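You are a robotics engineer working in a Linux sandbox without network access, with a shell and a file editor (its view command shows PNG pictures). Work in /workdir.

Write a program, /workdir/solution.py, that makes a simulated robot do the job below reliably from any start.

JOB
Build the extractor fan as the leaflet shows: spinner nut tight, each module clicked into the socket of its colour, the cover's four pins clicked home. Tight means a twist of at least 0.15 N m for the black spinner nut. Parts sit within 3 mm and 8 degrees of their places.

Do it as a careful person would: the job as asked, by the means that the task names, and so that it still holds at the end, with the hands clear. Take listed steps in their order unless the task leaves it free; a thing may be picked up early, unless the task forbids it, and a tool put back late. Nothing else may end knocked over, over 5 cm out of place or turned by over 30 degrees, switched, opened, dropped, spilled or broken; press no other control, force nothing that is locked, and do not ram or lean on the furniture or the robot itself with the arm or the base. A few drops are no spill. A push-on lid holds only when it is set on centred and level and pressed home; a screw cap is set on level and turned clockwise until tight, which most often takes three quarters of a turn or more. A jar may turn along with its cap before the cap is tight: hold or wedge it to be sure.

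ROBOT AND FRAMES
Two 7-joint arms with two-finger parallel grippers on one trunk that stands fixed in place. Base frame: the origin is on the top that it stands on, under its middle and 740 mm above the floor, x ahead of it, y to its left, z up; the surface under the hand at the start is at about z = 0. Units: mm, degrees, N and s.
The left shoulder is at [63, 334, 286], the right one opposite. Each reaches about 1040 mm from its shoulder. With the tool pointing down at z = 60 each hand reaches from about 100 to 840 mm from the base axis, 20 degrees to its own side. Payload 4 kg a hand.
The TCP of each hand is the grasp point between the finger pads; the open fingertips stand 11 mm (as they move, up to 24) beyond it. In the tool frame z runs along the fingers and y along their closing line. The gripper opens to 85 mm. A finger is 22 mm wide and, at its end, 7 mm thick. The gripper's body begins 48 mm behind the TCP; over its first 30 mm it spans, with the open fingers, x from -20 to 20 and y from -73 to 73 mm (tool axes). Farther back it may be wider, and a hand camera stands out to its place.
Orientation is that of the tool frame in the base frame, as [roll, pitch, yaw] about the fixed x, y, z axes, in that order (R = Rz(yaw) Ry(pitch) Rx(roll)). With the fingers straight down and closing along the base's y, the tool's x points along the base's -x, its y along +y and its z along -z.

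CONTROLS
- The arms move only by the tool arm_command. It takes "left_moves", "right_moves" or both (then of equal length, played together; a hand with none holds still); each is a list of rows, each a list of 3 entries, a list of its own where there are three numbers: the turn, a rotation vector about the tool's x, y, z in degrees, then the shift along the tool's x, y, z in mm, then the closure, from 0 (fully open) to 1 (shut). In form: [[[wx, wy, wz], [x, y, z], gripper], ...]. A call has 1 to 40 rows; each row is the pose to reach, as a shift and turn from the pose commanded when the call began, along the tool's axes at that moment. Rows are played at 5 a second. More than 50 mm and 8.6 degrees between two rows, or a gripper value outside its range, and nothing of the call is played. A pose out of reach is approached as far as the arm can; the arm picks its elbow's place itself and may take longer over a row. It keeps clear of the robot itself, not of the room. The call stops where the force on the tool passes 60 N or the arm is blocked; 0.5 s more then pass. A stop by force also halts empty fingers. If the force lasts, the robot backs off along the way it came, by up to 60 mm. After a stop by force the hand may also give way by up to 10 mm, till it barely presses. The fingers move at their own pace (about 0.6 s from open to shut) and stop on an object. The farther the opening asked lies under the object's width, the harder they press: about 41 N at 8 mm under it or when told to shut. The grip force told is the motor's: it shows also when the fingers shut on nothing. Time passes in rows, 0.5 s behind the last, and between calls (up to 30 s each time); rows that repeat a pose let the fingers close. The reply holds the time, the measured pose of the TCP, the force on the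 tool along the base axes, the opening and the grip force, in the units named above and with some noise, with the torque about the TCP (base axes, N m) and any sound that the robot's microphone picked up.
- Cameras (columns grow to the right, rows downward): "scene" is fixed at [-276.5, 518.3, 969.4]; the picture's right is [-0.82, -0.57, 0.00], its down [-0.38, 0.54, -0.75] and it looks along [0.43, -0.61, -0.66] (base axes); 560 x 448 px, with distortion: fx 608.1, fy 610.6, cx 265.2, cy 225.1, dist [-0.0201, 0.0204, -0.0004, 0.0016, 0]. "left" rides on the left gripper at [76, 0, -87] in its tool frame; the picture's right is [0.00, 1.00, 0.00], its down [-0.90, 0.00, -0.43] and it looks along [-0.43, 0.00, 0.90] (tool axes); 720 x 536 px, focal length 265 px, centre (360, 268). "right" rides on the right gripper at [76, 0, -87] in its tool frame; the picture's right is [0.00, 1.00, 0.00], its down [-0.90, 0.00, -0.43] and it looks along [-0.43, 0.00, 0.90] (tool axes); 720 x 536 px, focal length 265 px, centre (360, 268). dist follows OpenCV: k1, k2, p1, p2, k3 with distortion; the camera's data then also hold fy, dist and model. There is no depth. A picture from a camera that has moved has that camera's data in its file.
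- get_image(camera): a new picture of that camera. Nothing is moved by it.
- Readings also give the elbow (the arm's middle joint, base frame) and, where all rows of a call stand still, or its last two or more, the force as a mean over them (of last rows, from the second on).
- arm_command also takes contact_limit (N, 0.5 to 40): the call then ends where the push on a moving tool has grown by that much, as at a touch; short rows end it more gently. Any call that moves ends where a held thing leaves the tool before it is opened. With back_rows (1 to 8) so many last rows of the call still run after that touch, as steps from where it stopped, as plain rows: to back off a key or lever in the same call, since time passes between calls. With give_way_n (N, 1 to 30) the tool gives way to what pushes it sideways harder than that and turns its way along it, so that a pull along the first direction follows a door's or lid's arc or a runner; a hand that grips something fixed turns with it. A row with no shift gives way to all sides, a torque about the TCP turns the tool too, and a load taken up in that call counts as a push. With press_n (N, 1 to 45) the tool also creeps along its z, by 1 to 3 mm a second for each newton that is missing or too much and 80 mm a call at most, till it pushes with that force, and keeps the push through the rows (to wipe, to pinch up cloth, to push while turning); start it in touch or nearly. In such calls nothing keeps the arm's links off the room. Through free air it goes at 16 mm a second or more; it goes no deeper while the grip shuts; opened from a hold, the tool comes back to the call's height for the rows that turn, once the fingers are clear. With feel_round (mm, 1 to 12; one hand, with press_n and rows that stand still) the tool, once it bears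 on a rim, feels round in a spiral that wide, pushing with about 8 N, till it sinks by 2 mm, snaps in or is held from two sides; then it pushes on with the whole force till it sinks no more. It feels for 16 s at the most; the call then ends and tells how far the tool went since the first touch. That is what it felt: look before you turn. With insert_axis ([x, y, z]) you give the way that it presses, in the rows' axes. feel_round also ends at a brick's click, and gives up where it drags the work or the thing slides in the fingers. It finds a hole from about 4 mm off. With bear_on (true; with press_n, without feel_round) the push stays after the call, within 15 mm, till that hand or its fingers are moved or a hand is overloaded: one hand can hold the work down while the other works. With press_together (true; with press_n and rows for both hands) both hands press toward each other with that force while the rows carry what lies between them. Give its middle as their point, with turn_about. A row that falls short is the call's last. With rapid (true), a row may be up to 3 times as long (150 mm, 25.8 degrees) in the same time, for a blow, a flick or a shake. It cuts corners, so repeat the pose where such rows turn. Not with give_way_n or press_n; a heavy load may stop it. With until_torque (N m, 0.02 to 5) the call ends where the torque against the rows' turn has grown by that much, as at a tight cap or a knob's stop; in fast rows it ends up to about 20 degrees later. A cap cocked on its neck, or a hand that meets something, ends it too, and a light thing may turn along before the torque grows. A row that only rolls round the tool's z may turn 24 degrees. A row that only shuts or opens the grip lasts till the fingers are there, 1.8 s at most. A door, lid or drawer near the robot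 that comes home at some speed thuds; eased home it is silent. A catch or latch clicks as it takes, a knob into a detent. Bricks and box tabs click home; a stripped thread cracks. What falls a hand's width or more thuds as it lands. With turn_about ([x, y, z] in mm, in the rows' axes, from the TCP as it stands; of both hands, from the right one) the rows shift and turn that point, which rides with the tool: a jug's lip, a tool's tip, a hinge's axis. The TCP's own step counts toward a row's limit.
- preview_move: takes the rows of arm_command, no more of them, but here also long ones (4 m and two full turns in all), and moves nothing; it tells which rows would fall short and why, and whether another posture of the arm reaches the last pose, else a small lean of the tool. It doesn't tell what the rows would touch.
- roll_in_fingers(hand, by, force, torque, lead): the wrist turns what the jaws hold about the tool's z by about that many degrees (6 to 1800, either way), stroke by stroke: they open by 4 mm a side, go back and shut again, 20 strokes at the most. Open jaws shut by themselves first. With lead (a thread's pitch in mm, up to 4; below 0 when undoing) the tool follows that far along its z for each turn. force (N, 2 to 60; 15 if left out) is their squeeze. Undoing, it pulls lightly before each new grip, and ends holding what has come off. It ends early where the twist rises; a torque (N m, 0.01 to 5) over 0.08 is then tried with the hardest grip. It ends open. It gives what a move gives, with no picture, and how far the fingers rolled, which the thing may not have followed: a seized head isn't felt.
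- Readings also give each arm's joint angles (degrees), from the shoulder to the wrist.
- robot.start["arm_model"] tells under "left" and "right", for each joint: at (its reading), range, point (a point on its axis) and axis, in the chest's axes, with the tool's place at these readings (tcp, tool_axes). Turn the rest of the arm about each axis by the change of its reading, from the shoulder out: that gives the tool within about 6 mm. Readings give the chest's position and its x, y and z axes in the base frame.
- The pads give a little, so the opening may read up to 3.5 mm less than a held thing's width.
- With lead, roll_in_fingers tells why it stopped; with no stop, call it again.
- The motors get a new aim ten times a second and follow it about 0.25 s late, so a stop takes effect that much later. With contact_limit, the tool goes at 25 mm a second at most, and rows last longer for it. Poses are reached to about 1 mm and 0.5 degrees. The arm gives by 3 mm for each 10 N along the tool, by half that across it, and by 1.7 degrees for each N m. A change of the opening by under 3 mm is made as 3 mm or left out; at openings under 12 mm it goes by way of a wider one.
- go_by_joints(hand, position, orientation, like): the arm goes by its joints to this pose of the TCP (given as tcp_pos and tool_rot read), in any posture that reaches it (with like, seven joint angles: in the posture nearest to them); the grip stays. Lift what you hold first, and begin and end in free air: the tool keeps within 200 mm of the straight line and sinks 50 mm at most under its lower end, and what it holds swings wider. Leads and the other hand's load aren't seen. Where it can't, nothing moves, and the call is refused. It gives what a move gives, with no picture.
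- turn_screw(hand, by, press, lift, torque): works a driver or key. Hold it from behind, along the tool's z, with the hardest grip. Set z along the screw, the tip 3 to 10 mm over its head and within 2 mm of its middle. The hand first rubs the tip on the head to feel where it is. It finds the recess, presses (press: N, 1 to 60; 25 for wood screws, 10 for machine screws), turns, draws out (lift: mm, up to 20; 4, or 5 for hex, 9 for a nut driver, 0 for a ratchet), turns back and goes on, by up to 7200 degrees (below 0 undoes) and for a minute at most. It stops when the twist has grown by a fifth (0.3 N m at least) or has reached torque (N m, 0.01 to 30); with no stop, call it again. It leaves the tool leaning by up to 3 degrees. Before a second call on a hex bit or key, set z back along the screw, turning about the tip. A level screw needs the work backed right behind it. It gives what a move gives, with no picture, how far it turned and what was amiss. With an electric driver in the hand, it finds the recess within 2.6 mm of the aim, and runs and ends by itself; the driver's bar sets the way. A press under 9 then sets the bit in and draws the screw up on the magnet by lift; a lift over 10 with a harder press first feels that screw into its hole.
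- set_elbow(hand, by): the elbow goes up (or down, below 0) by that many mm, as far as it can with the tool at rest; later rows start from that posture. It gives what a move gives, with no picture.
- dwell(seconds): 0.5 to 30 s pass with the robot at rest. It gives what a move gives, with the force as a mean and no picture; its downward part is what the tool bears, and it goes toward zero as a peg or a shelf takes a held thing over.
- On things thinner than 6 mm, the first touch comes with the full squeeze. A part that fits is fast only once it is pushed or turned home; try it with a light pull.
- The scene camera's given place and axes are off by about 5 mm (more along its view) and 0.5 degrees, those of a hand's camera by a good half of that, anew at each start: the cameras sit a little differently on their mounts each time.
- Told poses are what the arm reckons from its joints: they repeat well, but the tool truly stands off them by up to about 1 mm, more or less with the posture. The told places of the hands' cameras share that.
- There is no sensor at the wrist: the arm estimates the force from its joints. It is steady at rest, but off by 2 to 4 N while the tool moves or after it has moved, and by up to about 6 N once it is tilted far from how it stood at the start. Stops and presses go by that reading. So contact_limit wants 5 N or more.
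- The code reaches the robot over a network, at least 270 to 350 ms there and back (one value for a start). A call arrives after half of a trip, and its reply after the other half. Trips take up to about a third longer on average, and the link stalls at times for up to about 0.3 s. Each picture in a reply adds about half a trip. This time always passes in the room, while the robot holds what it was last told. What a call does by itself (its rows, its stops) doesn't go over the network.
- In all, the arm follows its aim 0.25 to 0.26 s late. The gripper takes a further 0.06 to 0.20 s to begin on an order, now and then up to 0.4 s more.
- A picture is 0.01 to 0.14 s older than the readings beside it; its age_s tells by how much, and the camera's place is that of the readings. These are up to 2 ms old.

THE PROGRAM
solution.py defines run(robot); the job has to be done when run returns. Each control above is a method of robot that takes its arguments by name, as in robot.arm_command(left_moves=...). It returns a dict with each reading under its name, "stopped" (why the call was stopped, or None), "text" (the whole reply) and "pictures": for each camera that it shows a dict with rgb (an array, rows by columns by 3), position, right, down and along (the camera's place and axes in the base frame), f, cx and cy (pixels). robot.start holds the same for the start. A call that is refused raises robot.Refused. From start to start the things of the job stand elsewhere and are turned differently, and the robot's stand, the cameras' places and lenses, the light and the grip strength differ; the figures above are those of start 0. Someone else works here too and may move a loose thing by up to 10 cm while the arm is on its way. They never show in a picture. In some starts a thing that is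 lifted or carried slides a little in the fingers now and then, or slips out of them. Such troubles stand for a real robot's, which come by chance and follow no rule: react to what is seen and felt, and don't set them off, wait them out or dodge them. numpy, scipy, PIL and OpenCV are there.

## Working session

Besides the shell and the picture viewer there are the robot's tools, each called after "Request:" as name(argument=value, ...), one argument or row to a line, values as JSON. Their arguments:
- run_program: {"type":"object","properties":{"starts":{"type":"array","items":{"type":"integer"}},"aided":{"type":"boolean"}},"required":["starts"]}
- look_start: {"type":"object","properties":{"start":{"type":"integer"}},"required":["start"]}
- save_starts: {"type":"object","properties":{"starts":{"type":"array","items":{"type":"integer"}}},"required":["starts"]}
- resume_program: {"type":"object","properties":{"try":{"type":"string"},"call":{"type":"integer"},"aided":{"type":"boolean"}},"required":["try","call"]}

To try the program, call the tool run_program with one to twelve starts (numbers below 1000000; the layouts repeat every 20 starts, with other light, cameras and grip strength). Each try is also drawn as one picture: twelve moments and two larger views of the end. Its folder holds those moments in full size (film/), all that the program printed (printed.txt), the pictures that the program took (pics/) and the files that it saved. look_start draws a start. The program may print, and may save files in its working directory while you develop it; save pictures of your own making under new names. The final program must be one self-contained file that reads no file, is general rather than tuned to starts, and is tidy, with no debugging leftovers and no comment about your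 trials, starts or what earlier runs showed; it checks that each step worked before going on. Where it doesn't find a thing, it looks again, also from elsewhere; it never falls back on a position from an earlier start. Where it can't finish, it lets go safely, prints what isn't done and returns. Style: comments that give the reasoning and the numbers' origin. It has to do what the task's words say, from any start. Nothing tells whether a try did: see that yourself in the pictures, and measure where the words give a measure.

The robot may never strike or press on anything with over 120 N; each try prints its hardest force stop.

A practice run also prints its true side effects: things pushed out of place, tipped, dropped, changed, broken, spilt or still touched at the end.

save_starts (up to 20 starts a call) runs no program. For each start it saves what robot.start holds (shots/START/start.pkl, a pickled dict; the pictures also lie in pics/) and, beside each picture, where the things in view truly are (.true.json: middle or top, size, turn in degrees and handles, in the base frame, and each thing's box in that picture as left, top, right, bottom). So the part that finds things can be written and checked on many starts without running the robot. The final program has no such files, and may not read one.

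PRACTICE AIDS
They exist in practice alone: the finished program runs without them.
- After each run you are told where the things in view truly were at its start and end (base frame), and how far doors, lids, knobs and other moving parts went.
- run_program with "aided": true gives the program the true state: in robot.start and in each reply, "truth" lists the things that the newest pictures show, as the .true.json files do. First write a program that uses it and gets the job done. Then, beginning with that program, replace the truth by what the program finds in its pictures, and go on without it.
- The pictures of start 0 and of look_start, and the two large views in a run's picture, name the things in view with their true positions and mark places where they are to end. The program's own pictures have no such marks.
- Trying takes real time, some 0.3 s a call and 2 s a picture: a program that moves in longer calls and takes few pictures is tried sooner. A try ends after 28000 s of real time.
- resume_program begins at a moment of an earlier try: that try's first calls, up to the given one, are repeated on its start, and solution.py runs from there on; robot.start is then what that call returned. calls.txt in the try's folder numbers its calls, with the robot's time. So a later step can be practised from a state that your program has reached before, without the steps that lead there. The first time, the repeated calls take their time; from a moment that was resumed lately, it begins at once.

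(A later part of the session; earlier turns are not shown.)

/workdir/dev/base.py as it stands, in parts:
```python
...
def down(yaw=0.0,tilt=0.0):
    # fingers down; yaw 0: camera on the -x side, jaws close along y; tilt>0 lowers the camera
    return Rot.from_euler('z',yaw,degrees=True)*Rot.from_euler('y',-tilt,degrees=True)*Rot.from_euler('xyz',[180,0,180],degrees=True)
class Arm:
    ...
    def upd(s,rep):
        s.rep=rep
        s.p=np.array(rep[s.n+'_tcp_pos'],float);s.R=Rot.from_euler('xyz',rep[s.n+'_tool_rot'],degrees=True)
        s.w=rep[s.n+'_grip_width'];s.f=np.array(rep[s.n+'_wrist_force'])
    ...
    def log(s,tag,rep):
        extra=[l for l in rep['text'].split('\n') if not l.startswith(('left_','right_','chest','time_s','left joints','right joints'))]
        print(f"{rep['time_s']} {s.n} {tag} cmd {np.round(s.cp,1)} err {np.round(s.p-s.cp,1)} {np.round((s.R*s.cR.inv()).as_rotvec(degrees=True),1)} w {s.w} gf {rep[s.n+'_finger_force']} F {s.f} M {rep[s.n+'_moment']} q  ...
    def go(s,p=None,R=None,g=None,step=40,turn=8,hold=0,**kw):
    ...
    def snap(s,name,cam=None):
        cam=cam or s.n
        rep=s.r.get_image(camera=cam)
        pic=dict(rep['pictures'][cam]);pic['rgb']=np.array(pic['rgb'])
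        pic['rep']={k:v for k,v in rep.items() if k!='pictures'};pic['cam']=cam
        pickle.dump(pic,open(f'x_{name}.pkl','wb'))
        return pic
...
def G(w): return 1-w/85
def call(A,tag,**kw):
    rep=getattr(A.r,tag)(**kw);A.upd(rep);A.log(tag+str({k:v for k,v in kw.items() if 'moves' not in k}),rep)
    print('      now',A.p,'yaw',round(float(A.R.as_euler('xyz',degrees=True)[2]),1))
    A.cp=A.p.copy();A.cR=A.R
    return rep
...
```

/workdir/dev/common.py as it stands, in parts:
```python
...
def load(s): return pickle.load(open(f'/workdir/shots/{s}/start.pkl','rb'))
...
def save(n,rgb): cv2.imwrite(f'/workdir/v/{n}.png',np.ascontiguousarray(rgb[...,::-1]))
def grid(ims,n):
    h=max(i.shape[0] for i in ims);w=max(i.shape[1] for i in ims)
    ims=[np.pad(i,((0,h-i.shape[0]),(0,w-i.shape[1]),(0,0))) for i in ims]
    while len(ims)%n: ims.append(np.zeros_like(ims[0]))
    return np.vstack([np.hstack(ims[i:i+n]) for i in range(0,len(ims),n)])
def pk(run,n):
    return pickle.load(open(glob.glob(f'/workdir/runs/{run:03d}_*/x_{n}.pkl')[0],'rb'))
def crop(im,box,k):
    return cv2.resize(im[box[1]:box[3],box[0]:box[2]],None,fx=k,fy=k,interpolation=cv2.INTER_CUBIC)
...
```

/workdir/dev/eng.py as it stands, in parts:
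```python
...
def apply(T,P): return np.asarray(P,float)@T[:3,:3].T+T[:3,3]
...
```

Request:
run_program(
  starts=[0],
  aided=true,
)

```text
start 0: the program ran to its end; ended at 82 s after 56 calls; force stops 0; side effects: none; picture: runs/011_start0/film.png
truly, at the start (base frame, mm): fan motor middle [415.0, -10.0, 42.0], turned -90.0 degrees; fan impeller middle [227.0, 60.0, 21.0], turned -90.0 degrees; louvred fan cover middle [331.0, -420.0, 38.0], turned -90.0 degrees; black spinner nut middle [415.0, -90.0, 17.0], turned -90.0 degrees; blue timer module middle [195.0, -28.0, 22.0], turned -90.0 degrees; green humidity module middle [195.0, -84.0, 22.0], turned -90.0 degrees; orange terminal module middle [245.0, -28.0, 22.0], turned -90.0 degrees; red fuse module middle [245.0, -84.0, 22.0], turned -90.0 degrees; grey push pin middle [201.0, -355.0, 25.0], turned -90.0 degrees; grey push pin middle [201.0, -400.0, 25.0], turned -90.0 degrees; grey push pin middle [201.0, -445.0, 25.0], turned -90.0 degrees; grey push pin middle [201.0, -490.0, 25.0], turned -90.0 degrees; extractor fan leaflet middle [579.0, -182.0, 133.0], turned -92.0 degrees; yellow t-shirt middle [445.0, -669.0, 39.0], its own corners (two of the hem, then the upper outer ends) [[440.0, -750.0, 6.0], [422.0, -674.0, 5.0], [543.0, -653.0, 5.0], [372.0, -730.0, 7.0]], the middle of its top edge [498.0, -577.0, 6.0], 17% lying open; shallow washing basket middle [455.0, -678.0, 43.0], turned -90.0 degrees; fan housing middle [265.0, -210.0, 49.0], turned -90.0 degrees
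truly, at the end (base frame, mm): fan motor middle [415.0, -10.0, 42.0], turned -90.0 degrees; fan impeller middle [227.0, 60.0, 21.0], turned -90.0 degrees; louvred fan cover middle [257.0, -211.0, 80.0], turned -90.0 degrees; black spinner nut middle [415.0, -90.0, 17.0], turned -90.0 degrees; blue timer module middle [195.0, -28.0, 22.0], turned -90.0 degrees; green humidity module middle [195.0, -84.0, 22.0], turned -90.0 degrees; orange terminal module middle [245.0, -28.0, 22.0], turned -90.0 degrees; red fuse module middle [245.0, -84.0, 22.0], turned -90.0 degrees; grey push pin middle [201.0, -355.0, 25.0], turned -90.0 degrees; grey push pin middle [201.0, -400.0, 25.0], turned -90.0 degrees; grey push pin middle [201.0, -445.0, 25.0], turned -90.0 degrees; grey push pin middle [201.0, -490.0, 25.0], turned -90.0 degrees; fan housing middle [264.0, -210.0, 49.0], turned -90.0 degrees; brown work board middle [315.0, -210.0, 25.0], turned -90.0 degrees; extractor fan leaflet middle [579.0, -182.0, 133.0], turned -92.0 degrees; yellow t-shirt middle [445.0, -669.0, 39.0], its own corners (two of the hem, then the upper outer ends) [[440.0, -750.0, 6.0], [422.0, -674.0, 5.0], [543.0, -653.0, 5.0], [372.0, -730.0, 7.0]], the middle of its top edge [498.0, -577.0, 6.0], 17% lying open
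-8] 
64.0 left go{'contact_limit': 7} cmd [ 265. -276.  112.] err [-28.6  12.5   4.4] [ 1.4 -5.3 -8.4] w 0.0 gf 32.8 F [-2.5 -0.1  0.9] M [0.02, -0.34, -0.34] q [ 71  52 -11  62  15  67  14] stopped in row 14 (left hand): the force on the tool changed by as much as was asked (hand on the other arm); the commanded pose now lies on the row's line, as far along as the tool got stopped in row 14 (left hand): the force on the tool changed by as much as was asked (hand on the other arm); the commanded pose now lies on the row's line, as far along as the tool got
    [('an cover', [265.0, -211.0, 79.0], -90.0, 0, [50.0, 107.0]), ('nner nut', [415.0, -90.0, 17.0], -90.0, 0, [9.0, 25.0]), ('push pin', [201.0, -355.0, 25.0], -90.0, 0, [11.0, 39.0]), ('push pin', [201.0, -400.0, 25.0], -90.0, 0, [11.0, 39.0]), ('push pin', [201.0, -445.0, 25.0], -90.0, 0, [11.0, 39.0]), ('push pin', [201.0, -490.0, 25.0], -90.0, 0, [11.0, 39.0])]
67.6 left press 10 cmd [ 236.4 -263.5  116.4] err [-0.4 -0.4 -0.9] [-0.2  0.1  0.1] w 0.0 gf 30.5 F [-4.3  3.5  9.3] M [0.02, -0.32, -0.23] q [ 71  52 -11  62  15  67  14] 
69.6 left press 15 cmd [ 236.  -263.9  115.5] err [ 0.  -0.3 -0.1] [-0.3  0.   0.2] w 0.0 gf 31.3 F [-4.1  4.6 15. ] M [0.08, -0.31, -0.24] q [ 71  52 -11  62  15  67  14] 
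71.6 left press 20 cmd [ 236.  -264.2  115.4] err [ 0.1 -0.2 -0.1] [-0.4  0.1  0.2] w 0.0 gf 31.0 F [-5.4  6.1 20.7] M [0.15, -0.29, -0.21] q [ 71  52 -11  62  15  67  14] 
73.7 left press 25 cmd [ 236.1 -264.4  115.3] err [ 0.  -0.4  0.2] [-0.4 -0.   0.2] w 0.0 gf 31.2 F [-6.1  7.8 25.3] M [0.2, -0.3, -0.2] q [ 71  52 -11  62  15  67  14] 
75.7 left press 30 cmd [ 236.1 -264.8  115.5] err [ 0.1 -0.4 -0.1] [-0.5 -0.   0.2] w 0.0 gf 30.8 F [-6.7  9.8 29.7] M [0.19, -0.31, -0.18] q [ 71  52 -11  62  15  66  14] 
    [('an cover', [265.0, -213.0, 81.0], -90.0, 3, [47.0, 116.0]), ('nner nut', [415.0, -90.0, 17.0], -90.0, 0, [9.0, 25.0]), ('push pin', [201.0, -355.0, 25.0], -90.0, 0, [11.0, 39.0]), ('push pin', [201.0, -400.0, 25.0], -90.0, 0, [11.0, 39.0]), ('push pin', [201.0, -445.0, 25.0], -90.0, 0, [11.0, 39.0]), ('push pin', [201.0, -490.0, 25.0], -90.0, 0, [11.0, 39.0])]
79.6 left go cmd [ 236.2 -265.2  115.4] err [-1.4  1.1  0.5] [-0.5 -0.7 -0.2] w 36.1 gf 0.1 F [-0.3 -1.1  2.8] M [0.1, 0.19, -0.23] q [ 72  52 -11  63  16  66  14] 
81.0 left go cmd [ 234.8 -264.1  190. ] err [  4.3   1.5 -18.6] [-0.   0.7  0.7] w 36.1 gf 0.1 F [ 1.3 -0.1 -0.6] M [-0.08, 0.06, -0.12] q [ 71  49 -12  57  14  75  16]
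```

```bash
cd /workdir; sed -e "s/('nner nut[^)]*)//" runs/011_start0/printed.txt | cut -c1-230 | head -36; cd dev; python -c "
from common import *
save('a',grid([pk(11,n)['rgb'] for n in 'c_grip c_over c_overL c_inL p_pre p_open'.split()],2))"
```

```text
3.1 left go cmd [330.  60. 200.] err [-0.3 -0.6  0.1] [-0.  -0.1  0.2] w 85.1 gf 0.1 F [ 1.3 -0.6  2.1] M [0.28, 0.24, -0.15] q [-28  16 -74 134  25  14 176] 
5.6 right go cmd [ 331. -420.  150.] err [-0.7 -0.2  0. ] [-0.  0.  0.] w 55.2 gf 0.0 F [ 0.  -0.4 -1. ] M [-0.1, 0.17, 0.12] q [   4   11   27  129   -8   41 -152] 
8.1 right go cmd [ 331. -420.   76.] err [0.  0.2 0. ] [-0.  0.  0.] w 55.2 gf 0.0 F [ 1.  -0.6  0. ] M [0.03, 0.18, 0.19] q [  -2   23   20  135  -19   25 -141] 
10.3 right go cmd [ 331. -420.   76.] err [0.1 0.1 0.2] [-0.   0.  -0.1] w 34.1 gf 40.5 F [ 1.1 -0.3  1.6] M [0.39, 0.28, 0.01] q [  -2   23   20  135  -19   25 -141] 
12.4 right go cmd [ 331.1 -419.9  190. ] err [-0.4  0.4  0.1] [-0.  0.  0.] w 34.1 gf 40.4 F [ 1.8  1.3 -1.3] M [-0.23, 0.23, 0.18] q [   8    6   30  125   -4   50 -156] 
    [('an cover', [331.0, -420.0, 151.0], -90.0, 0, [123.0, 180.0])]
19.1 right go cmd [ 265. -210.  190.] err [-0.2  0.1 -0.3] [-0.  0.  0.] w 34.1 gf 40.5 F [ 1.6  1.8 -1.2] M [-0.3, 0.07, 0.04] q [  99   47  118  133  -41   78 -141] 
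21.9 left go cmd [ 265.  -121.8  225.4] err [-0.3 -0.5 -0.2] [-0.2  0.1  0.1] w 85.1 gf 0.0 F [1.  0.7 1.2] M [0.04, 0.22, -0.16] q [ -1  38 -76 120  62  19 156] 
24.9 right go cmd [ 265. -210.  128.] err [ 0.3 -0.7  0. ] [-0.   0.  -0.1] w 34.1 gf 40.6 F [ 1.7 -0.1 -2.4] M [-0.16, 0.51, 0.19] q [  93   50  107  140  -52   70 -134] 
    [('an cover', [265.0, -211.0, 89.0], -90.0, 0, [61.0, 118.0])]
28.9 right go{'contact_limit': 7} cmd [ 265. -210.  108.] err [ 1.2 -0.6  9.1] [-0.   0.  -0.1] w 34.1 gf 40.4 F [ 0.1  0.3 -1.3] M [-0.11, 0.11, 0.11] q [  91   51  104  141  -54   69 -133] stopped in row 8 (right hand): the forc
    [('an cover', [266.0, -211.0, 79.0], -90.0, 0, [50.0, 107.0]), (' housing', [265.0, -210.0, 49.0], -90.0, 0, [10.0, 89.0])]
31.6 right go cmd [ 266.2 -210.6  117.1] err [0.  0.1 0. ] [ 0.  -0.   0.1] w 54.8 gf 0.0 F [ 0.5  0.4 -1.3] M [-0.13, 0.18, 0.12] q [  91   51  104  141  -54   69 -132] 
33.3 right go cmd [ 266.2 -210.5  200. ] err [-0.7 -0.1 -0.3] [ 0.  -0.   0.1] w 54.8 gf 0.1 F [1.6 1.8 0.6] M [-0.09, 0.29, -0.13] q [ 100   47  120  131  -40   79 -142] 
    [('an cover', [266.0, -210.0, 79.0], -90.0, 0, [50.0, 107.0]), (' housing', [265.0, -210.0, 49.0], -90.0, 0, [10.0, 89.0])]
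36.6 right go cmd [ 380. -480.  250.] err [0.6 0.  0.3] [ 0.2  0.2 -0. ] w 84.7 gf 0.1 F [ 0.3 -0.7  0.1] M [-0.12, 0.23, -0.02] q [  36   28   87  108  -29   73 -120] 
42.0 left go cmd [ 265. -144.  220.] err [ 0.1 -0.7 -0.4] [-0.   0.1  0.2] w 35.6 gf 0.1 F [-0.6 -1.2 -0.5] M [-0.11, 0.05, -0.03] q [ 57  33 -16  78   9  70  16] 
43.6 left go cmd [ 201. -355.  180.] err [ 38.5 128.1  24.3] [-0. -0.  0.] w 35.6 gf 0.0 F [ 0.3 -1.1  1.3] M [0.21, 0.2, -0.09] q [ 65  43 -15  63  11  75  11]  left hand out of reach, approached as far as the arm can: row 3 (row
44.6 left go cmd [ 201. -355.  120.] err [ 38.7 127.1  84.2] [0. 0. 0.] w 35.6 gf 0.1 F [ 0.5 -0.7  0.9] M [-0.02, 0.17, -0.1] q [ 65  43 -15  63  11  75  11]  left hand out of reach, approached as far as the arm can: row 1 (row 1
46.1 left go cmd [ 201.  -355.    54.5] err [ 38.8 127.2 149.7] [0. 0. 0.] w 35.6 gf 0.0 F [ 0.3 -0.7  1. ] M [-0.01, 0.16, -0.09] q [ 65  43 -15  63  11  75  11]  left hand out of reach, approached as far as the arm can: row 1 (r
48.8 left go cmd [ 239.8 -227.8  204.2] err [-0.1  0.   0. ] [0. 0. 0.] w 0.0 gf 33.5 F [ 0.3 -0.7  0.7] M [0.0, 0.15, -0.1] q [ 65  43 -15  63  11  75  11] 
50.4 left go cmd [ 201. -355.   85.] err [ 38.8 127.2 119.2] [0. 0. 0.] w 0.0 gf 33.6 F [ 0.3 -0.7  0.8] M [-0.01, 0.15, -0.09] q [ 65  43 -15  63  11  75  11]  left hand out of reach, approached as far as the arm can: row 1 (row 
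51.7 left go cmd [ 239.8 -227.8  170. ] err [0.1 0.3 0. ] [0. 0. 0.] w 0.0 gf 33.8 F [ 0.4 -3.  -1.4] M [0.42, 0.22, 0.03] q [ 66  45 -13  66  10  70  12] 
    [, ('push pin', [201.0, -355.0, 25.0], -90.0, 0, [11.0, 39.0]), ('push pin', [201.0, -400.0, 25.0], -90.0, 0, [11.0, 39.0]), ('push pin', [201.0, -445.0, 25.0], -90.0, 0, [11.0, 39.0]), ('push pin', [201.0, -490.0, 25.0], -90.
53.8 left go cmd [ 265. -276.  170.] err [ 0.  -0.3  0.1] [ 0.1  0.1 -0.1] w 0.0 gf 32.5 F [-0.3 -0.2  0.2] M [-0.09, 0.19, -0.07] q [ 67  53 -12  49  10  79  14] 
55.7 left go cmd [ 265. -276.  143.] err [-0.1  0.1 -0.2] [0. 0. 0.] w 0.0 gf 32.9 F [ 0.9 -0.9  1.2] M [-0.07, 0.39, 0.06] q [ 67  54 -12  52  10  75  14] 
60.0 right go cmd [ 265.  -318.1  189.3] err [ 12.7 -18.1  11.1] [-1.4  2.1  3.2] w 82.7 gf 0.0 F [ 34.1 -31.7  31.5] M [-0.17, 2.15, 2.63] q [-15  27  40 125 -36  85  -8] 
64.0 left go{'contact_limit': 7} cmd [ 265. -276.  112.] err [-28.6  12.5   4.4] [ 1.4 -5.3 -8.4] w 0.0 gf 32.8 F [-2.5 -0.1  0.9] M [0.02, -0.34, -0.34] q [ 71  52 -11  62  15  67  14] stopped in row 14 (left hand): the force on 
    [('an cover', [265.0, -211.0, 79.0], -90.0, 0, [50.0, 107.0]), , ('push pin', [201.0, -355.0, 25.0], -90.0, 0, [11.0, 39.0]), ('push pin', [201.0, -400.0, 25.0], -90.0, 0, [11.0, 39.0]), ('push pin', [201.0, -445.0, 25.0], -90
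67.6 left press 10 cmd [ 236.4 -263.5  116.4] err [-0.4 -0.4 -0.9] [-0.2  0.1  0.1] w 0.0 gf 30.5 F [-4.3  3.5  9.3] M [0.02, -0.32, -0.23] q [ 71  52 -11  62  15  67  14] 
69.6 left press 15 cmd [ 236.  -263.9  115.5] err [ 0.  -0.3 -0.1] [-0.3  0.   0.2] w 0.0 gf 31.3 F [-4.1  4.6 15. ] M [0.08, -0.31, -0.24] q [ 71  52 -11  62  15  67  14] 
71.6 left press 20 cmd [ 236.  -264.2  115.4] err [ 0.1 -0.2 -0.1] [-0.4  0.1  0.2] w 0.0 gf 31.0 F [-5.4  6.1 20.7] M [0.15, -0.29, -0.21] q [ 71  52 -11  62  15  67  14] 
73.7 left press 25 cmd [ 236.1 -264.4  115.3] err [ 0.  -0.4  0.2] [-0.4 -0.   0.2] w 0.0 gf 31.2 F [-6.1  7.8 25.3] M [0.2, -0.3, -0.2] q [ 71  52 -11  62  15  67  14] 
75.7 left press 30 cmd [ 236.1 -264.8  115.5] err [ 0.1 -0.4 -0.1] [-0.5 -0.   0.2] w 0.0 gf 30.8 F [-6.7  9.8 29.7] M [0.19, -0.31, -0.18] q [ 71  52 -11  62  15  66  14] 
    [('an cover', [265.0, -213.0, 81.0], -90.0, 3, [47.0, 116.0]), , ('push pin', [201.0, -355.0, 25.0], -90.0, 0, [11.0, 39.0]), ('push pin', [201.0, -400.0, 25.0], -90.0, 0, [11.0, 39.0]), ('push pin', [201.0, -445.0, 25.0], -90
79.6 left go cmd [ 236.2 -265.2  115.4] err [-1.4  1.1  0.5] [-0.5 -0.7 -0.2] w 36.1 gf 0.1 F [-0.3 -1.1  2.8] M [0.1, 0.19, -0.23] q [ 72  52 -11  63  16  66  14] 
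```

View /workdir/v/a.png

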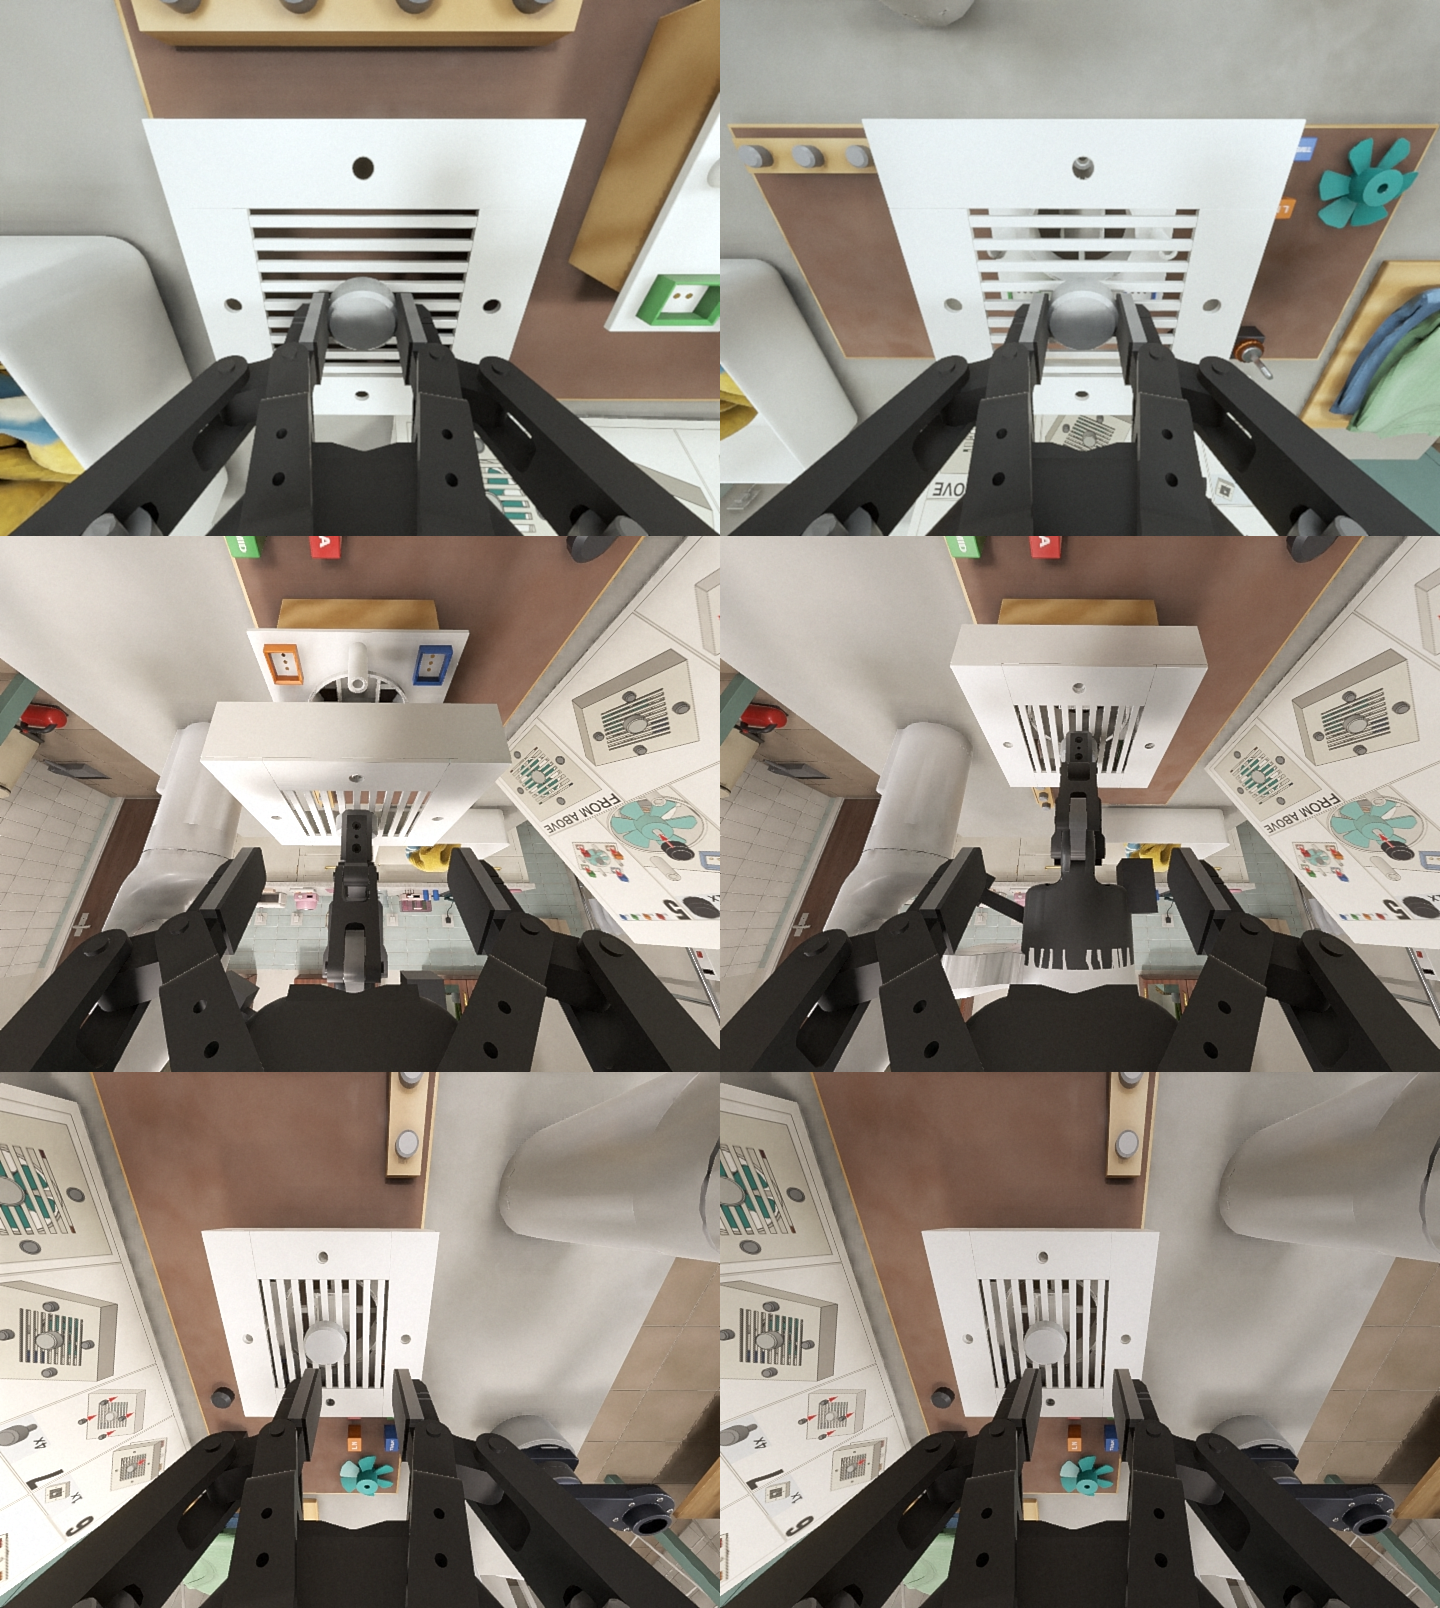

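```bash
cd /workdir; grep -n "out of reach" runs/011_start0/printed.txt | cut -c150-900; cat runs/011_start0/calls.txt | cut -c1-100 | sed -n 18,32p; cd dev; python -c "
from common import *
s=load(0)
for a in ('left','right'): print(s['arm_model'][a])
print(s.keys())
"
```

```text
3  11  75  11]  left hand out of reach, approached as far as the arm can: row 3 (row 3: the arm would meet the other arm; short by 25.0 mm and 0.0 degrees)
 11  75  11]  left hand out of reach, approached as far as the arm can: row 1 (row 1: the arm would meet the other arm; short by 38.0 mm and 0.0 degrees)
 63  11  75  11]  left hand out of reach, approached as far as the arm can: row 1 (row 1: the arm would meet the other arm; short by 10.0 mm and 0.0 degrees)
  11  75  11]  left hand out of reach, approached as far as the arm can: row 1 (row 1: the arm would meet the other arm; short by 6.0 mm and 0.0 degrees)
18 28.9 s arm_command
19 29.2 s get_image
20 29.7 s get_image
21 31.6 s arm_command
22 33.3 s arm_command
23 33.6 s get_image
24 34.0 s get_image
25 36.6 s arm_command
26 42.0 s arm_command
27 43.6 s arm_command
28 44.6 s arm_command
29 45.0 s get_image
30 46.1 s arm_command
31 46.4 s get_image
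32 48.8 s arm_command
{'at': [35.24, 46.16, -9.9, 38.76, 7.24, 95.47, 138.63], 'range': [[-175.0, 175.0], [-126.0, 126.0], [-175.0, 175.0], [2.0, 145.0], [-175.0, 175.0], [-117.0, 117.0], [-175.0, 175.0]], 'point': [[60.0, 330.0, -128.3], [63.1, 334.4, 0.0], [190.7, 252.0, 145.7], [310.4, 159.8, 292.3], [461.7, 17.7, 312.9], [540.6, -52.2, 323.0], [540.6, -52.1, 155.5]], 'axis': [[0.0, 0.0, -1.0], [0.577, 0.8167, 0.0], [0.5891, -0.4162, 0.6926], [0.6657, 0.7358, -0.124], [0.7461, -0.659, 0.0952], [0.6619, 0.7496, 0.0013], [0.0008, 0.0011, -1.0]], 'slides': [False, False, False, False, False, False, False], 'tcp': [540.7, -52.0, 13.5], 'tool_axes': [[-1.0, 0.0012, -0.0008], [0.0012, 1.0, 0.0011], [0.0008, 0.0011, -1.0]]}
{'at': [-0.12, 6.54, 32.18, 87.23, -3.48, 87.24, -147.72], 'range': [[-175.0, 175.0], [-126.0, 126.0], [-175.0, 175.0], [2.0, 145.0], [-175.0, 175.0], [-117.0, 117.0], [-175.0, 175.0]], 'point': [[60.0, -330.0, -128.3], [60.0, -335.4, 0.0], [83.9, -341.8, 209.0], [111.3, -336.5, 417.7], [290.6, -442.3, 407.2], [380.2, -498.7, 402.1], [380.3, -498.5, 234.7]], 'axis': [[0.0, 0.0, 1.0], [0.0021, 1.0, 0.0], [-0.1139, 0.0002, -0.9935], [0.5309, 0.8453, -0.0607], [-0.8443, 0.5337, 0.0482], [0.5343, 0.8453, 0.0], [0.0, 0.0, 1.0]], 'slides': [False, False, False, False, False, False, False], 'tcp': [380.2, -498.5, 92.6], 'tool_axes': [[-1.0, 0.0003, 0.0], [0.0003, 1.0, 0.0], [0.0, 0.0, -1.0]]}
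dict_keys(['stopped', 'text', 'time_s', 'left_tcp_pos', 'left_tool_rot', 'left_wrist_force', 'left_moment', 'left_grip_width', 'left_finger_force', 'left_joint angles', 'left_elbow', 'right_tcp_pos', 'right_tool_rot', 'right_wrist_force', 'right_moment', 'right_grip_width', 'right_finger_force', 'right_joint angles', 'right_elbow', 'chest position', 'chest axes', 'pictures', 'arm_model'])
```

```bash
cd /workdir; cat dev/base.py > solution.py; cat >> solution.py <<'E'
def show(robot,*names):
    print('   ',[(x['name'][-5:],x['centre'],x['yaw'],x['tilt'],x['foot_top_z']) for x in robot.get_image(camera='scene')['truth'] if any(n in x['name'] for n in names) and x['centre'][2]>30])
def press(A,n,rows=6,**kw):
    rep=A.r.arm_command(**{A.n+'_moves':[[[0,0,0],[0,0,0],A.g]]*rows},press_n=n,**kw);A.upd(rep);A.log(f'press {n}',rep);A.cp=A.p.copy()
    if 'snap' in rep['text']: print({k:v for k,v in rep.items() if not k.startswith(('left','right','chest','truth','text'))})
def up(A,z,g=None):
    A.go([A.p[0],A.p[1],z],g=g,hold=1);A.cp=A.p.copy()
def run(robot):
    robot.start.update(robot.dwell(seconds=0.5))
    L=Arm(robot,'left');R=Arm(robot,'right')
    R.go([380,-480,250],down(0),g=0)
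    call(R,'go_by_joints',hand='right',position=[400,-620,280],orientation=down(140).as_euler('xyz',degrees=True).tolist(),like=[-40,20,0,90,0,70,0])
    # first pin: left hand, upright
    L.go([265,-144,220],down(90),g=G(34));L.go([201,-355,180]);L.go([201,-355,110],hold=1);L.snap('p_pre')
    L.go([201,-355,54.5],step=10,hold=1);L.snap('p_open');L.go(g=1,hold=4);L.snap('p_grip')
    L.go([201,-355,85],step=6,hold=1);up(L,170);L.snap('p_up');show(robot,'push pin')
    L.go([265,-276,170]);L.go([265,-276,141],step=10,hold=2);L.snap('p_over');show(robot,'push pin')
    L.go([265,-276,112],step=2,contact_limit=7);show(robot,'push pin','cover');L.snap('p_in')
    for n in (10,15,20,25,30): press(L,n)
    show(robot,'push pin','cover')
    L.go(g=G(36),hold=3);up(L,190);L.snap('p_done')
    L.go([300,80,250],down(100))
    # second: right hand, leaning
    for k,(y,t,hole) in enumerate([(-400,17,(331,-210)),(-445,12,(199,-210))]):
        az=np.degrees(np.arctan2(y+330,141));Rr=down(az+180,t);z=Rr.apply([0,0,1]);x=Rr.apply([1,0,0])
        tip=np.array([201,y,30.5+11*np.sin(np.radians(t))]);p=tip-23.5*z
        R.go(p+[0,0,120],Rr,g=G(34));R.go(p+[0,0,50],hold=1);R.snap(f'q{k}_pre');R.go(p,step=10,hold=1);R.go(g=1,hold=4);R.snap(f'q{k}_grip')
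        R.go(p+[0,0,30],step=6);up(R,175);show(robot,'push pin')
        az=np.degrees(np.arctan2(hole[1]+330,hole[0]-60));Rr=down(az+180,t);z=Rr.apply([0,0,1])
        p=np.array([*hole,tip[2]-11+91])-23.5*z
        R.go(p+[0,0,35],Rr);R.go(p+[0,0,6],step=10,hold=2);R.snap(f'q{k}_over');show(robot,'push pin')
        R.go(p-[0,0,22],step=2,contact_limit=7);show(robot,'push pin','cover');R.snap(f'q{k}_in')
        R.go(g=G(34),hold=3);up(R,190);show(robot,'push pin','cover');R.snap(f'q{k}_done')
    R.go([400,-480,250],down(150));R.go([400,-620,280],down(140))
    for hole in [(331,-210),(199,-210)]:
        L.go([*hole,170],down(90),g=1);L.go([*hole,142],step=10,hold=1);L.go([*hole,120],step=2,contact_limit=7)
        for n in (10,15,20,25,30): press(L,n)
        up(L,190);show(robot,'push pin','cover','housing')
E
echo ok
```

```text
ok
```

Request:
resume_program(
  try="011_start0",
  call=24,
  aided=true,
)

```text
start 0: the program ran to its end; ended at 185 s after 94 calls; force stops 0; side effects: none; picture: runs/012_start0/film.png
truly, at the start (base frame, mm): fan motor middle [415.0, -10.0, 42.0], turned -90.0 degrees; fan impeller middle [227.0, 60.0, 21.0], turned -90.0 degrees; louvred fan cover middle [331.0, -420.0, 38.0], turned -90.0 degrees; black spinner nut middle [415.0, -90.0, 17.0], turned -90.0 degrees; blue timer module middle [195.0, -28.0, 22.0], turned -90.0 degrees; green humidity module middle [195.0, -84.0, 22.0], turned -90.0 degrees; orange terminal module middle [245.0, -28.0, 22.0], turned -90.0 degrees; red fuse module middle [245.0, -84.0, 22.0], turned -90.0 degrees; grey push pin middle [201.0, -355.0, 25.0], turned -90.0 degrees; grey push pin middle [201.0, -400.0, 25.0], turned -90.0 degrees; grey push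 pin middle [201.0, -445.0, 25.0], turned -90.0 degrees; grey push pin middle [201.0, -490.0, 25.0], turned -90.0 degrees; extractor fan leaflet middle [579.0, -182.0, 133.0], turned -92.0 degrees; yellow t-shirt middle [445.0, -669.0, 39.0], its own corners (two of the hem, then the upper outer ends) [[440.0, -750.0, 6.0], [422.0, -674.0, 5.0], [543.0, -653.0, 5.0], [372.0, -730.0, 7.0]], the middle of its top edge [498.0, -577.0, 6.0], 17% lying open; shallow washing basket middle [455.0, -678.0, 43.0], turned -90.0 degrees; fan housing middle [265.0, -210.0, 49.0], turned -90.0 degrees
truly, at the end (base frame, mm): fan motor middle [415.0, -10.0, 42.0], turned -90.0 degrees; fan impeller middle [227.0, 60.0, 21.0], turned -90.0 degrees; louvred fan cover middle [265.0, -211.0, 79.0], turned -89.0 degrees; black spinner nut middle [415.0, -90.0, 17.0], turned -90.0 degrees; blue timer module middle [195.0, -28.0, 22.0], turned -90.0 degrees; green humidity module middle [195.0, -84.0, 22.0], turned -90.0 degrees; orange terminal module middle [245.0, -28.0, 22.0], turned -90.0 degrees; red fuse module middle [245.0, -84.0, 22.0], turned -90.0 degrees; grey push pin middle [201.0, -355.0, 25.0], turned -90.0 degrees; grey push pin middle [331.0, -210.0, 90.0], turned -39.0 degrees; grey push pin middle [199.0, -211.0, 90.0], turned -16.0 degrees; grey push pin middle [201.0, -490.0, 25.0], turned -90.0 degrees; fan housing middle [265.0, -211.0, 49.0], turned -90.0 degrees; brown work board middle [315.0, -210.0, 25.0], turned -90.0 degrees; yellow t-shirt middle [445.0, -669.0, 39.0], its own corners (two of the hem, then the upper outer ends) [[440.0, -750.0, 6.0], [422.0, -674.0, 5.0], [543.0, -653.0, 5.0], [372.0, -730.0, 7.0]], the middle of its top edge [498.0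, -577.0, 6.0], 17% lying open; shallow washing basket middle [455.0, -678.0, 43.0], turned -90.0 degrees
.8 F [-0.5 -1.3  2.4] M [0.02, 0.05, -0.03] q [ 56  48 -16  60  12  74  20] 
    [('cover', [265.0, -211.0, 79.0], -90.0, 0, [50.0, 107.0]), ('h pin', [332.0, -211.0, 90.0], -39.0, 0, [76.0, 104.0]), ('h pin', [199.0, -211.0, 101.0], -16.0, 5, [86.0, 116.0]), ('using', [266.0, -211.0, 49.0], -90.0, 0, [10.0, 89.0])]
169.3 left go cmd [ 199. -210.  170.] err [-0.4 -0.8 -0.4] [ 0.4 -0.1 -0.2] w 0.0 gf 33.1 F [ 1.2 -1.7  0.7] M [0.08, 0.41, 0.01] q [ 67  42 -16  73  12  67   6] 
171.0 left go cmd [ 199. -210.  142.] err [-0.5 -0.4 -0.3] [-0.  -0.2 -0.2] w 0.0 gf 33.4 F [-1.8 -0.2  2.2] M [-0.03, -0.23, 0.25] q [ 67  43 -16  76  13  63   6] 
173.0 left go{'contact_limit': 7} cmd [ 199. -210.  120.] err [ 0.6 -0.7 18.2] [-0.2 -0.4 -0.1] w 0.0 gf 33.3 F [-1.2 -2.8  0.7] M [0.22, -0.06, 0.09] q [ 67  43 -16  76  13  62   5] stopped in row 6 (left hand): the force on the tool changed by as much as was asked; the commanded pose now lies on the row's line, as far along as the tool got stopped in row 6 (left hand): the force on the tool changed by as much as was asked; the commanded pose now lies on the row's line, as far along as the tool got
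175.0 left press 10 cmd [ 199.6 -210.7  138.2] err [ 0.1 -0.7 -4.4] [ 0.3  0.1 -0. ] w 0.0 gf 30.7 F [ 1.5 -0.3  9.7] M [0.28, 0.19, -0.02] q [ 67  44 -16  76  13  62   5] 
177.0 left press 15 cmd [ 199.7 -211.4  133.8] err [ 0.8 -0.1 -1. ] [ 0.2  0.1 -0. ] w 0.0 gf 30.6 F [ 1.5  1.  15.7] M [0.23, 0.35, 0.09] q [ 67  44 -16  76  13  62   5] 
179.1 left press 20 cmd [ 200.5 -211.5  132.8] err [-0.2  0.  -1. ] [ 0.2  0.1 -0. ] w 0.0 gf 30.8 F [-0.2  2.4 19.1] M [0.3, 0.09, 0.12] q [ 67  44 -16  76  13  61   5] 
181.1 left press 25 cmd [ 200.3 -211.5  131.8] err [ 0.1  0.1 -4.4] [ 0.2 -0.   0.1] w 0.0 gf 31.1 F [-1.5  7.4 25.8] M [0.32, -0.04, 0.24] q [ 67  44 -16  77  13  61   5]  heard: snap
{'stopped': None, 'time_s': 181.1, 'heard': 'snap', 'pictures': {}}
183.1 left press 30 cmd [ 200.4 -211.4  127.4] err [-0.1 -0.2  0. ] [0.1 0.  0.2] w 0.0 gf 30.8 F [-1.8  8.9 30.3] M [0.36, -0.02, 0.29] q [ 67  44 -16  77  13  61   5] 
184.5 left go cmd [ 200.3 -211.6  190. ] err [ -0.9   0.7 -17. ] [ 0.3  0.3 -0. ] w 0.0 gf 32.6 F [-2.3 -1.6 -2.8] M [0.12, -0.32, 0.05] q [ 67  41 -17  73  12  67   6] 
    [('cover', [265.0, -211.0, 79.0], -89.0, 0, [50.0, 107.0]), ('h pin', [331.0, -210.0, 90.0], -39.0, 0, [76.0, 104.0]), ('h pin', [199.0, -211.0, 90.0], -16.0, 0, [76.0, 104.0]), ('using', [265.0, -211.0, 49.0], -90.0, 0, [10.0, 89.0])]
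```

```bash
cd /workdir; sed -e 's/stopped in row \([0-9]*\).*/STOP \1/' -e 's/ M \[[^]]*\]//' runs/012_start0/printed.txt | cut -c1-250 | head -62; cd dev; python -c "
from common import *
save('a',grid([crop(pk(12,n)['rgb'],(210,120,510,400),2) for n in 'p_pre p_grip q0_pre q0_grip q0_over q0_in q0_done q1_over q1_done'.split()],3))"
```

```text
38.1 right go cmd [ 380. -480.  250.] err [ 0.2 -0.4  0.6] [ 0.1  0.1 -0. ] w 84.7 gf 0.0 F [-0.4  0.2 -1.3] q [  36   28   88  108  -29   73 -119] 
45.1 right go_by_joints{'hand': 'right', 'position': [400, -620, 280], 'orientation': [-180.0, -1.2722218725854067e-14, -40.00000000000002], 'like': [-40, 20, 0, 90, 0, 70, 0]} cmd [ 380. -480.  250.] err [  19.8 -140.6   30.6] [  0.   -0.  140.1] w 
      now [ 399.8 -620.6  280.6] yaw -39.9
50.5 left go cmd [ 265. -144.  220.] err [0.  0.4 0. ] [-0.1  0.2  0.3] w 33.7 gf 0.1 F [-0.4 -1.6 -1.7] q [ 57  33 -16  79   9  69  16] 
52.8 left go cmd [ 201. -355.  180.] err [ 3.5 13.4  2.6] [-0.1  0.1  0.1] w 33.7 gf 0.0 F [-2.1  0.   1.2] q [ 75  63 -13  26  12  92   9]  left hand out of reach, approached as far as the arm can: row 6 (row 6: the arm would meet the other arm; sho
53.8 left go cmd [ 201. -355.  110.] err [ 3.3 12.1 66.7] [0. 0. 0.] w 33.7 gf 0.0 F [ 1.1 -1.4  0. ] q [ 75  63 -13  26  12  91   9]  left hand out of reach, approached as far as the arm can: row 1 (row 1: the arm would meet the other arm; short by 
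55.4 left go cmd [ 201.  -355.    54.5] err [  3.3  12.1 122.2] [0. 0. 0.] w 33.7 gf 0.0 F [ 1.1 -1.5 -0.1] q [ 75  63 -13  26  12  91   9]  left hand out of reach, approached as far as the arm can: row 1 (row 1: the arm would meet the other arm; sho
58.1 left go cmd [ 204.3 -342.9  176.7] err [ 0.1  0.  -0.1] [0. 0. 0.] w 0.0 gf 32.9 F [ 1.2 -1.4  0. ] q [ 75  63 -13  26  12  91   9] 
59.6 left go cmd [ 201. -355.   85.] err [ 3.4 12.1 91.6] [0. 0. 0.] w 0.0 gf 32.7 F [ 1.1 -1.4  0.1] q [ 75  63 -13  26  12  91   9]  left hand out of reach, approached as far as the arm can: row 1 (row 1: the arm would meet the other arm; short by 
60.8 left go cmd [ 204.4 -342.9  170. ] err [0.  0.1 0.2] [0. 0. 0.] w 0.0 gf 33.2 F [-0.3  0.   1.8] q [ 75  63 -13  27  12  90   9] 
    []
63.1 left go cmd [ 265. -276.  170.] err [-0.3  0.3  0.3] [-0.2  0.1 -0.1] w 0.0 gf 32.6 F [-3.1 -2.   1.6] q [ 66  53 -14  50  11  78  13] 
64.9 left go cmd [ 265. -276.  141.] err [0.1 0.2 0.1] [0. 0. 0.] w 0.0 gf 33.0 F [-0.5 -0.9  1.6] q [ 66  54 -14  52  12  74  13] 
    []
70.1 left go{'contact_limit': 7} cmd [ 265. -276.  112.] err [ 0.4 -0.1  3.8] [0. 0. 0.] w 0.0 gf 31.3 F [-1.6 -0.9  2.5] q [ 66  56 -14  54  12  71  12] STOP 15
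    [('cover', [266.0, -211.0, 79.0], -90.0, 0, [50.0, 107.0])]
73.0 left press 10 cmd [ 265.4 -276.1  115.8] err [-0.1 -0.7 -0.2] [-0.1 -0.   0. ] w 0.0 gf 30.8 F [-2.3  1.5 10.2] q [ 66  56 -14  54  12  71  12] 
75.1 left press 15 cmd [ 265.3 -276.8  115.6] err [ 0.  -0.1  0. ] [-0.2 -0.1  0. ] w 0.0 gf 31.6 F [-2.3  2.2 15.3] q [ 66  56 -14  55  12  71  12] 
77.1 left press 20 cmd [ 265.3 -276.9  115.6] err [ 0.1 -0.3 -0.1] [-0.3 -0.2  0. ] w 0.0 gf 31.2 F [-3.   4.6 20.7] q [ 66  56 -14  55  12  71  12] 
79.0 left press 25 cmd [ 265.4 -277.2  115.5] err [ 0.1 -0.1 -0.1] [-0.3 -0.1  0. ] w 0.0 gf 31.2 F [-4.1  5.6 24.9] q [ 66  56 -14  55  12  71  12] 
81.0 left press 30 cmd [ 265.5 -277.3  115.4] err [ 0.1 -0.2 -0.1] [-0.3 -0.1  0. ] w 0.0 gf 30.8 F [-5.   7.9 30.5] q [ 66  56 -14  54  12  71  12] 
    [('cover', [266.0, -212.0, 79.0], -90.0, 0, [50.0, 108.0])]
84.1 left go cmd [ 265.6 -277.5  115.3] err [0.  0.1 0. ] [-0.3 -0.1  0. ] w 36.1 gf 0.1 F [-2.  -3.   1.7] q [ 66  56 -14  54  12  71  12] 
85.5 left go cmd [ 265.6 -277.4  190. ] err [ -1.    1.2 -19.6] [-0.3 -0.1  0. ] w 36.1 gf 0.1 F [ 1.3 -2.9  0.4] q [ 66  53 -14  50  11  78  13] 
89.0 left go cmd [300.  80. 250.] err [1.4 0.2 2.4] [ 0.4  0.1 -0.1] w 36.1 gf 0.0 F [-0.5 -1.8 -0.3] q [ 34  10 -14 107   3  64  31] 
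91.4 right go cmd [ 207.2 -403.1  176.2] err [0.1 1.  0.2] [-0.1  0.2  0.1] w 34.1 gf 0.2 F [-0.1  1.1 -0.5] q [-28   6  -2 132   0  60   0] 
92.9 right go cmd [ 207.2 -403.1  106.2] err [-0.6  0.3 -0.6] [ 0.   0.3 -0.1] w 34.1 gf 0.1 F [-1.3  0.2  0.2] q [-28  17  -2 138   1  42  -1] 
95.5 right go cmd [ 207.2 -403.1   56.2] err [-0.1  0.5 -0.2] [ 0.   0.2 -0.1] w 34.1 gf 0.0 F [0.  1.9 0. ] q [-27  27  -1 141   1  29  -1] 
97.7 right go cmd [ 207.2 -403.1   56.2] err [ 0.   0.5 -0.1] [ 0.   0.2 -0.1] w 18.0 gf 40.5 F [0.  1.9 0.2] q [-27  27  -1 141   1  29  -1] 
100.0 right go cmd [ 207.2 -403.1   86.2] err [-0.5  0.1  0. ] [ 0.   0.2 -0.1] w 18.0 gf 40.7 F [-0.1  0.6 -0.2] q [-28  21  -1 140   1  37  -1] 
101.6 right go cmd [ 206.7 -403.   175. ] err [-0.1  0.4  0.7] [ 0.   0.2 -0.1] w 18.0 gf 41.3 F [ 1.6  1.6 -1.3] q [-28   6  -1 132   0  59   0] 
    [('h pin', [201.0, -400.0, 144.0], -90.0, 0, [130.0, 158.0])]
104.5 right go cmd [ 337.3 -207.2  171.2] err [ 0.   0.3 -0.5] [ 0.2 -0.1  0.1] w 18.0 gf 40.5 F [1.3 1.2 0.2] q [  6  24 -24 109   9  66 -10] 
106.3 right go cmd [ 337.3 -207.2  142.2] err [ 0.1 -0.1 -0.8] [ 0.1 -0.1 -0.1] w 18.0 gf 41.0 F [-1.   1.3 -0.9] q [  6  27 -24 111  10  61 -12] 
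    [('h pin', [332.0, -210.0, 110.0], -40.0, 0, [96.0, 124.0])]
109.6 right go{'contact_limit': 7} cmd [ 337.3 -207.2  114.2] err [ 0.1  0.1 17.1] [ 0.1 -0.1 -0.1] w 18.0 gf 40.4 F [-0.1  2.3 -0.1] q [  7  28 -23 112  11  59 -12] STOP 8
    [('cover', [265.0, -210.0, 79.0], -89.0, 0, [50.0, 107.0]), ('h pin', [332.0, -210.0, 100.0], -39.0, 1, [86.0, 114.0])]
112.4 right go cmd [ 337.4 -207.1  131.3] err [-0.1  0.   0.4] [0. 0. 0.] w 34.3 gf 0.1 F [-0.6  2.9  0.7] q [  7  28 -23 112  11  59 -12] 
113.9 right go cmd [ 337.3 -207.1  190. ] err [-0.8 -0.5  0.2] [-0.  -0.1  0. ] w 34.3 gf 0.0 F [ 0.6  0.1 -0.3] q [  5  22 -24 107   8  69 -10] 
    [('cover', [265.0, -210.0, 79.0], -89.0, 0, [50.0, 107.0]), ('h pin', [332.0, -210.0, 100.0], -39.0, 1, [86.0, 114.0])]
118.0 right go cmd [ 204.8 -448.1  175.8] err [1.8 0.1 0.8] [0.1 0.1 0.3] w 34.3 gf 0.0 F [-0.2  1.9 -0.2] q [-34   5   5 131   0  56   1] 
119.4 right go cmd [ 204.8 -448.1  105.8] err [1.5 0.3 0.8] [0.1 0.2 0.2] w 34.3 gf 0.0 F [ 1.7  2.6 -0.8] q [-35  16   5 138  -2  38   3] 
122.3 right go cmd [ 204.8 -448.1   55.8] err [2.  0.3 0.4] [0.1 0.2 0.2] w 34.3 gf 0.1 F [ 0.2  1.1 -1.9] q [-36  26   4 141  -4  25   4] 
125.2 right go cmd [ 204.8 -448.1   55.8] err [ 1.2 -0.   0.7] [0.2 0.1 0.2] w 17.6 gf 40.8 F [ 1.   2.9 -2.1] q [-36  26   4 141  -4  25   5] 
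127.8 right go cmd [ 204.8 -448.1   85.8] err [ 1.2 -0.4  1. ] [0.1 0.1 0.3] w 17.6 gf 41.0 F [ 0.5  0.9 -1.6] q [-35  19   5 140  -3  33   4] 
129.4 right go cmd [ 206.  -448.5  175. ] err [1.5 0.2 1.2] [0.1 0.2 0.2] w 17.6 gf 40.9 F [ 1.2  0.9 -1.4] q [-33   5   6 131   0  56   1] 
    [('h pin', [332.0, -210.0, 100.0], -39.0, 1, [86.0, 114.0]), ('h pin', [202.0, -445.0, 146.0], -94.0, 5, [131.0, 160.0])]
132.9 right go cmd [ 202.7 -206.8  170.8] err [-1.3 -0.2 -1.2] [-0.5  0.1  0.2] w 17.6 gf 41.3 F [ 0.2  0.8 -0.4] q [ 11   8 -33 131   5  55  -6] 
134.8 right go cmd [ 202.7 -206.8  141.8] err [-1.2 -0.3 -1. ] [-0.3  0.1 -0.1] w 17.6 gf 40.6 F [-0.2  0.7 -0.3] q [ 10  13 -35 134   9  48 -12] 
    [('h pin', [332.0, -210.0, 100.0], -39.0, 1, [86.0, 114.0]), ('h pin', [197.0, -212.0, 110.0], -15.0, 5, [95.0, 125.0])]
138.1 right go{'contact_limit': 7} cmd [ 202.7 -206.8  113.8] err [-0.7  0.  18. ] [-0.3  0.1 -0.1] w 17.6 gf 41.1 F [1.  0.  0.8] q [ 11  15 -35 135  10  46 -13] STOP 7
    [('cover', [265.0, -210.0, 79.0], -89.0, 0, [50.0, 107.0]), ('h pin', [332.0, -210.0, 100.0], -39.0, 1, [86.0, 114.0]), ('h pin', [198.0, -211.0, 101.0], -16.0, 5, [86.0, 116.0])]
140.8 right go cmd [ 202.  -206.8  131.8] err [0. 0. 0.] [0. 0. 0.] w 34.3 gf 0.0 F [ 1.2 -0.1  0.7] q [ 12  15 -35 135  10  46 -13] 
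142.3 right go cmd [ 202.  -206.8  190. ] err [-0.6 -0.4  0. ] [-0.1 -0.1 -0.1] w 34.3 gf 0.0 F [-0.1  0.3  0.2] q [  7   5 -36 129   3  60  -4] 
    [('cover', [265.0, -210.0, 79.0], -89.0, 0, [50.0, 107.0]), ('h pin', [332.0, -210.0, 100.0], -39.0, 1, [86.0, 114.0]), ('h pin', [198.0, -211.0, 101.0], -16.0, 5, [86.0, 116.0])]
145.8 right go cmd [ 400. -480.  250.] err [ 1.6 -1.3 -0.7] [ 0.5  0.1 -0. ] w 34.3 gf 0.0 F [1.6 1.2 0.8] q [-26  13  -2 103   0  64  -6] 
147.5 right go cmd [ 400. -620.  280.] err [ 1.4 -0.3 -1.9] [ 0.4 -0.   0.5] w 34.3 gf 0.0 F [ 1.6  1.  -0.7] q [-37  21   5  86  -2  73   3] 
150.7 left go cmd [ 331. -210.  170.] err [1.3 0.3 0.7] [ 0.4  0.1 -0.2] w 0.0 gf 33.0 F [-1.1 -1.3  1.2] q [ 56  48 -16  60  12  74  20] 
153.0 left go cmd [ 331. -210.  142.] err [ 0.1 -0.4 -0.6] [ 0.4  0.1 -0.2] w 0.0 gf 32.5 F [-1.3 -1.4  1.1] q [ 56  50 -16  63  13  70  19] 
155.5 left go{'contact_limit': 7} cmd [ 331. -210.  120.] err [ 0.3 -0.6 13.5] [ 0.5  0.1 -0.2] w 0.0 gf 33.3 F [-1.6 -0.7  0.4] q [ 56  50 -15  63  13  69  19] STOP 8
157.6 left press 10 cmd [ 331.3 -210.6  133.5] err [ 0.  -0.2 -0.5] [-0.3 -0.1 -0. ] w 0.0 gf 30.6 F [-3.2  0.9  9.6] q [ 56  50 -15  64  13  68  19] 
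159.6 left press 15 cmd [ 331.3 -210.8  133. ] err [ 0.9 -0.3 -0.8] [-0.3 -0.2 -0. ] w 0.0 gf 31.7 F [-3.3  3.4 15.3] q [ 56  50 -15  64  13  68  19] 
```

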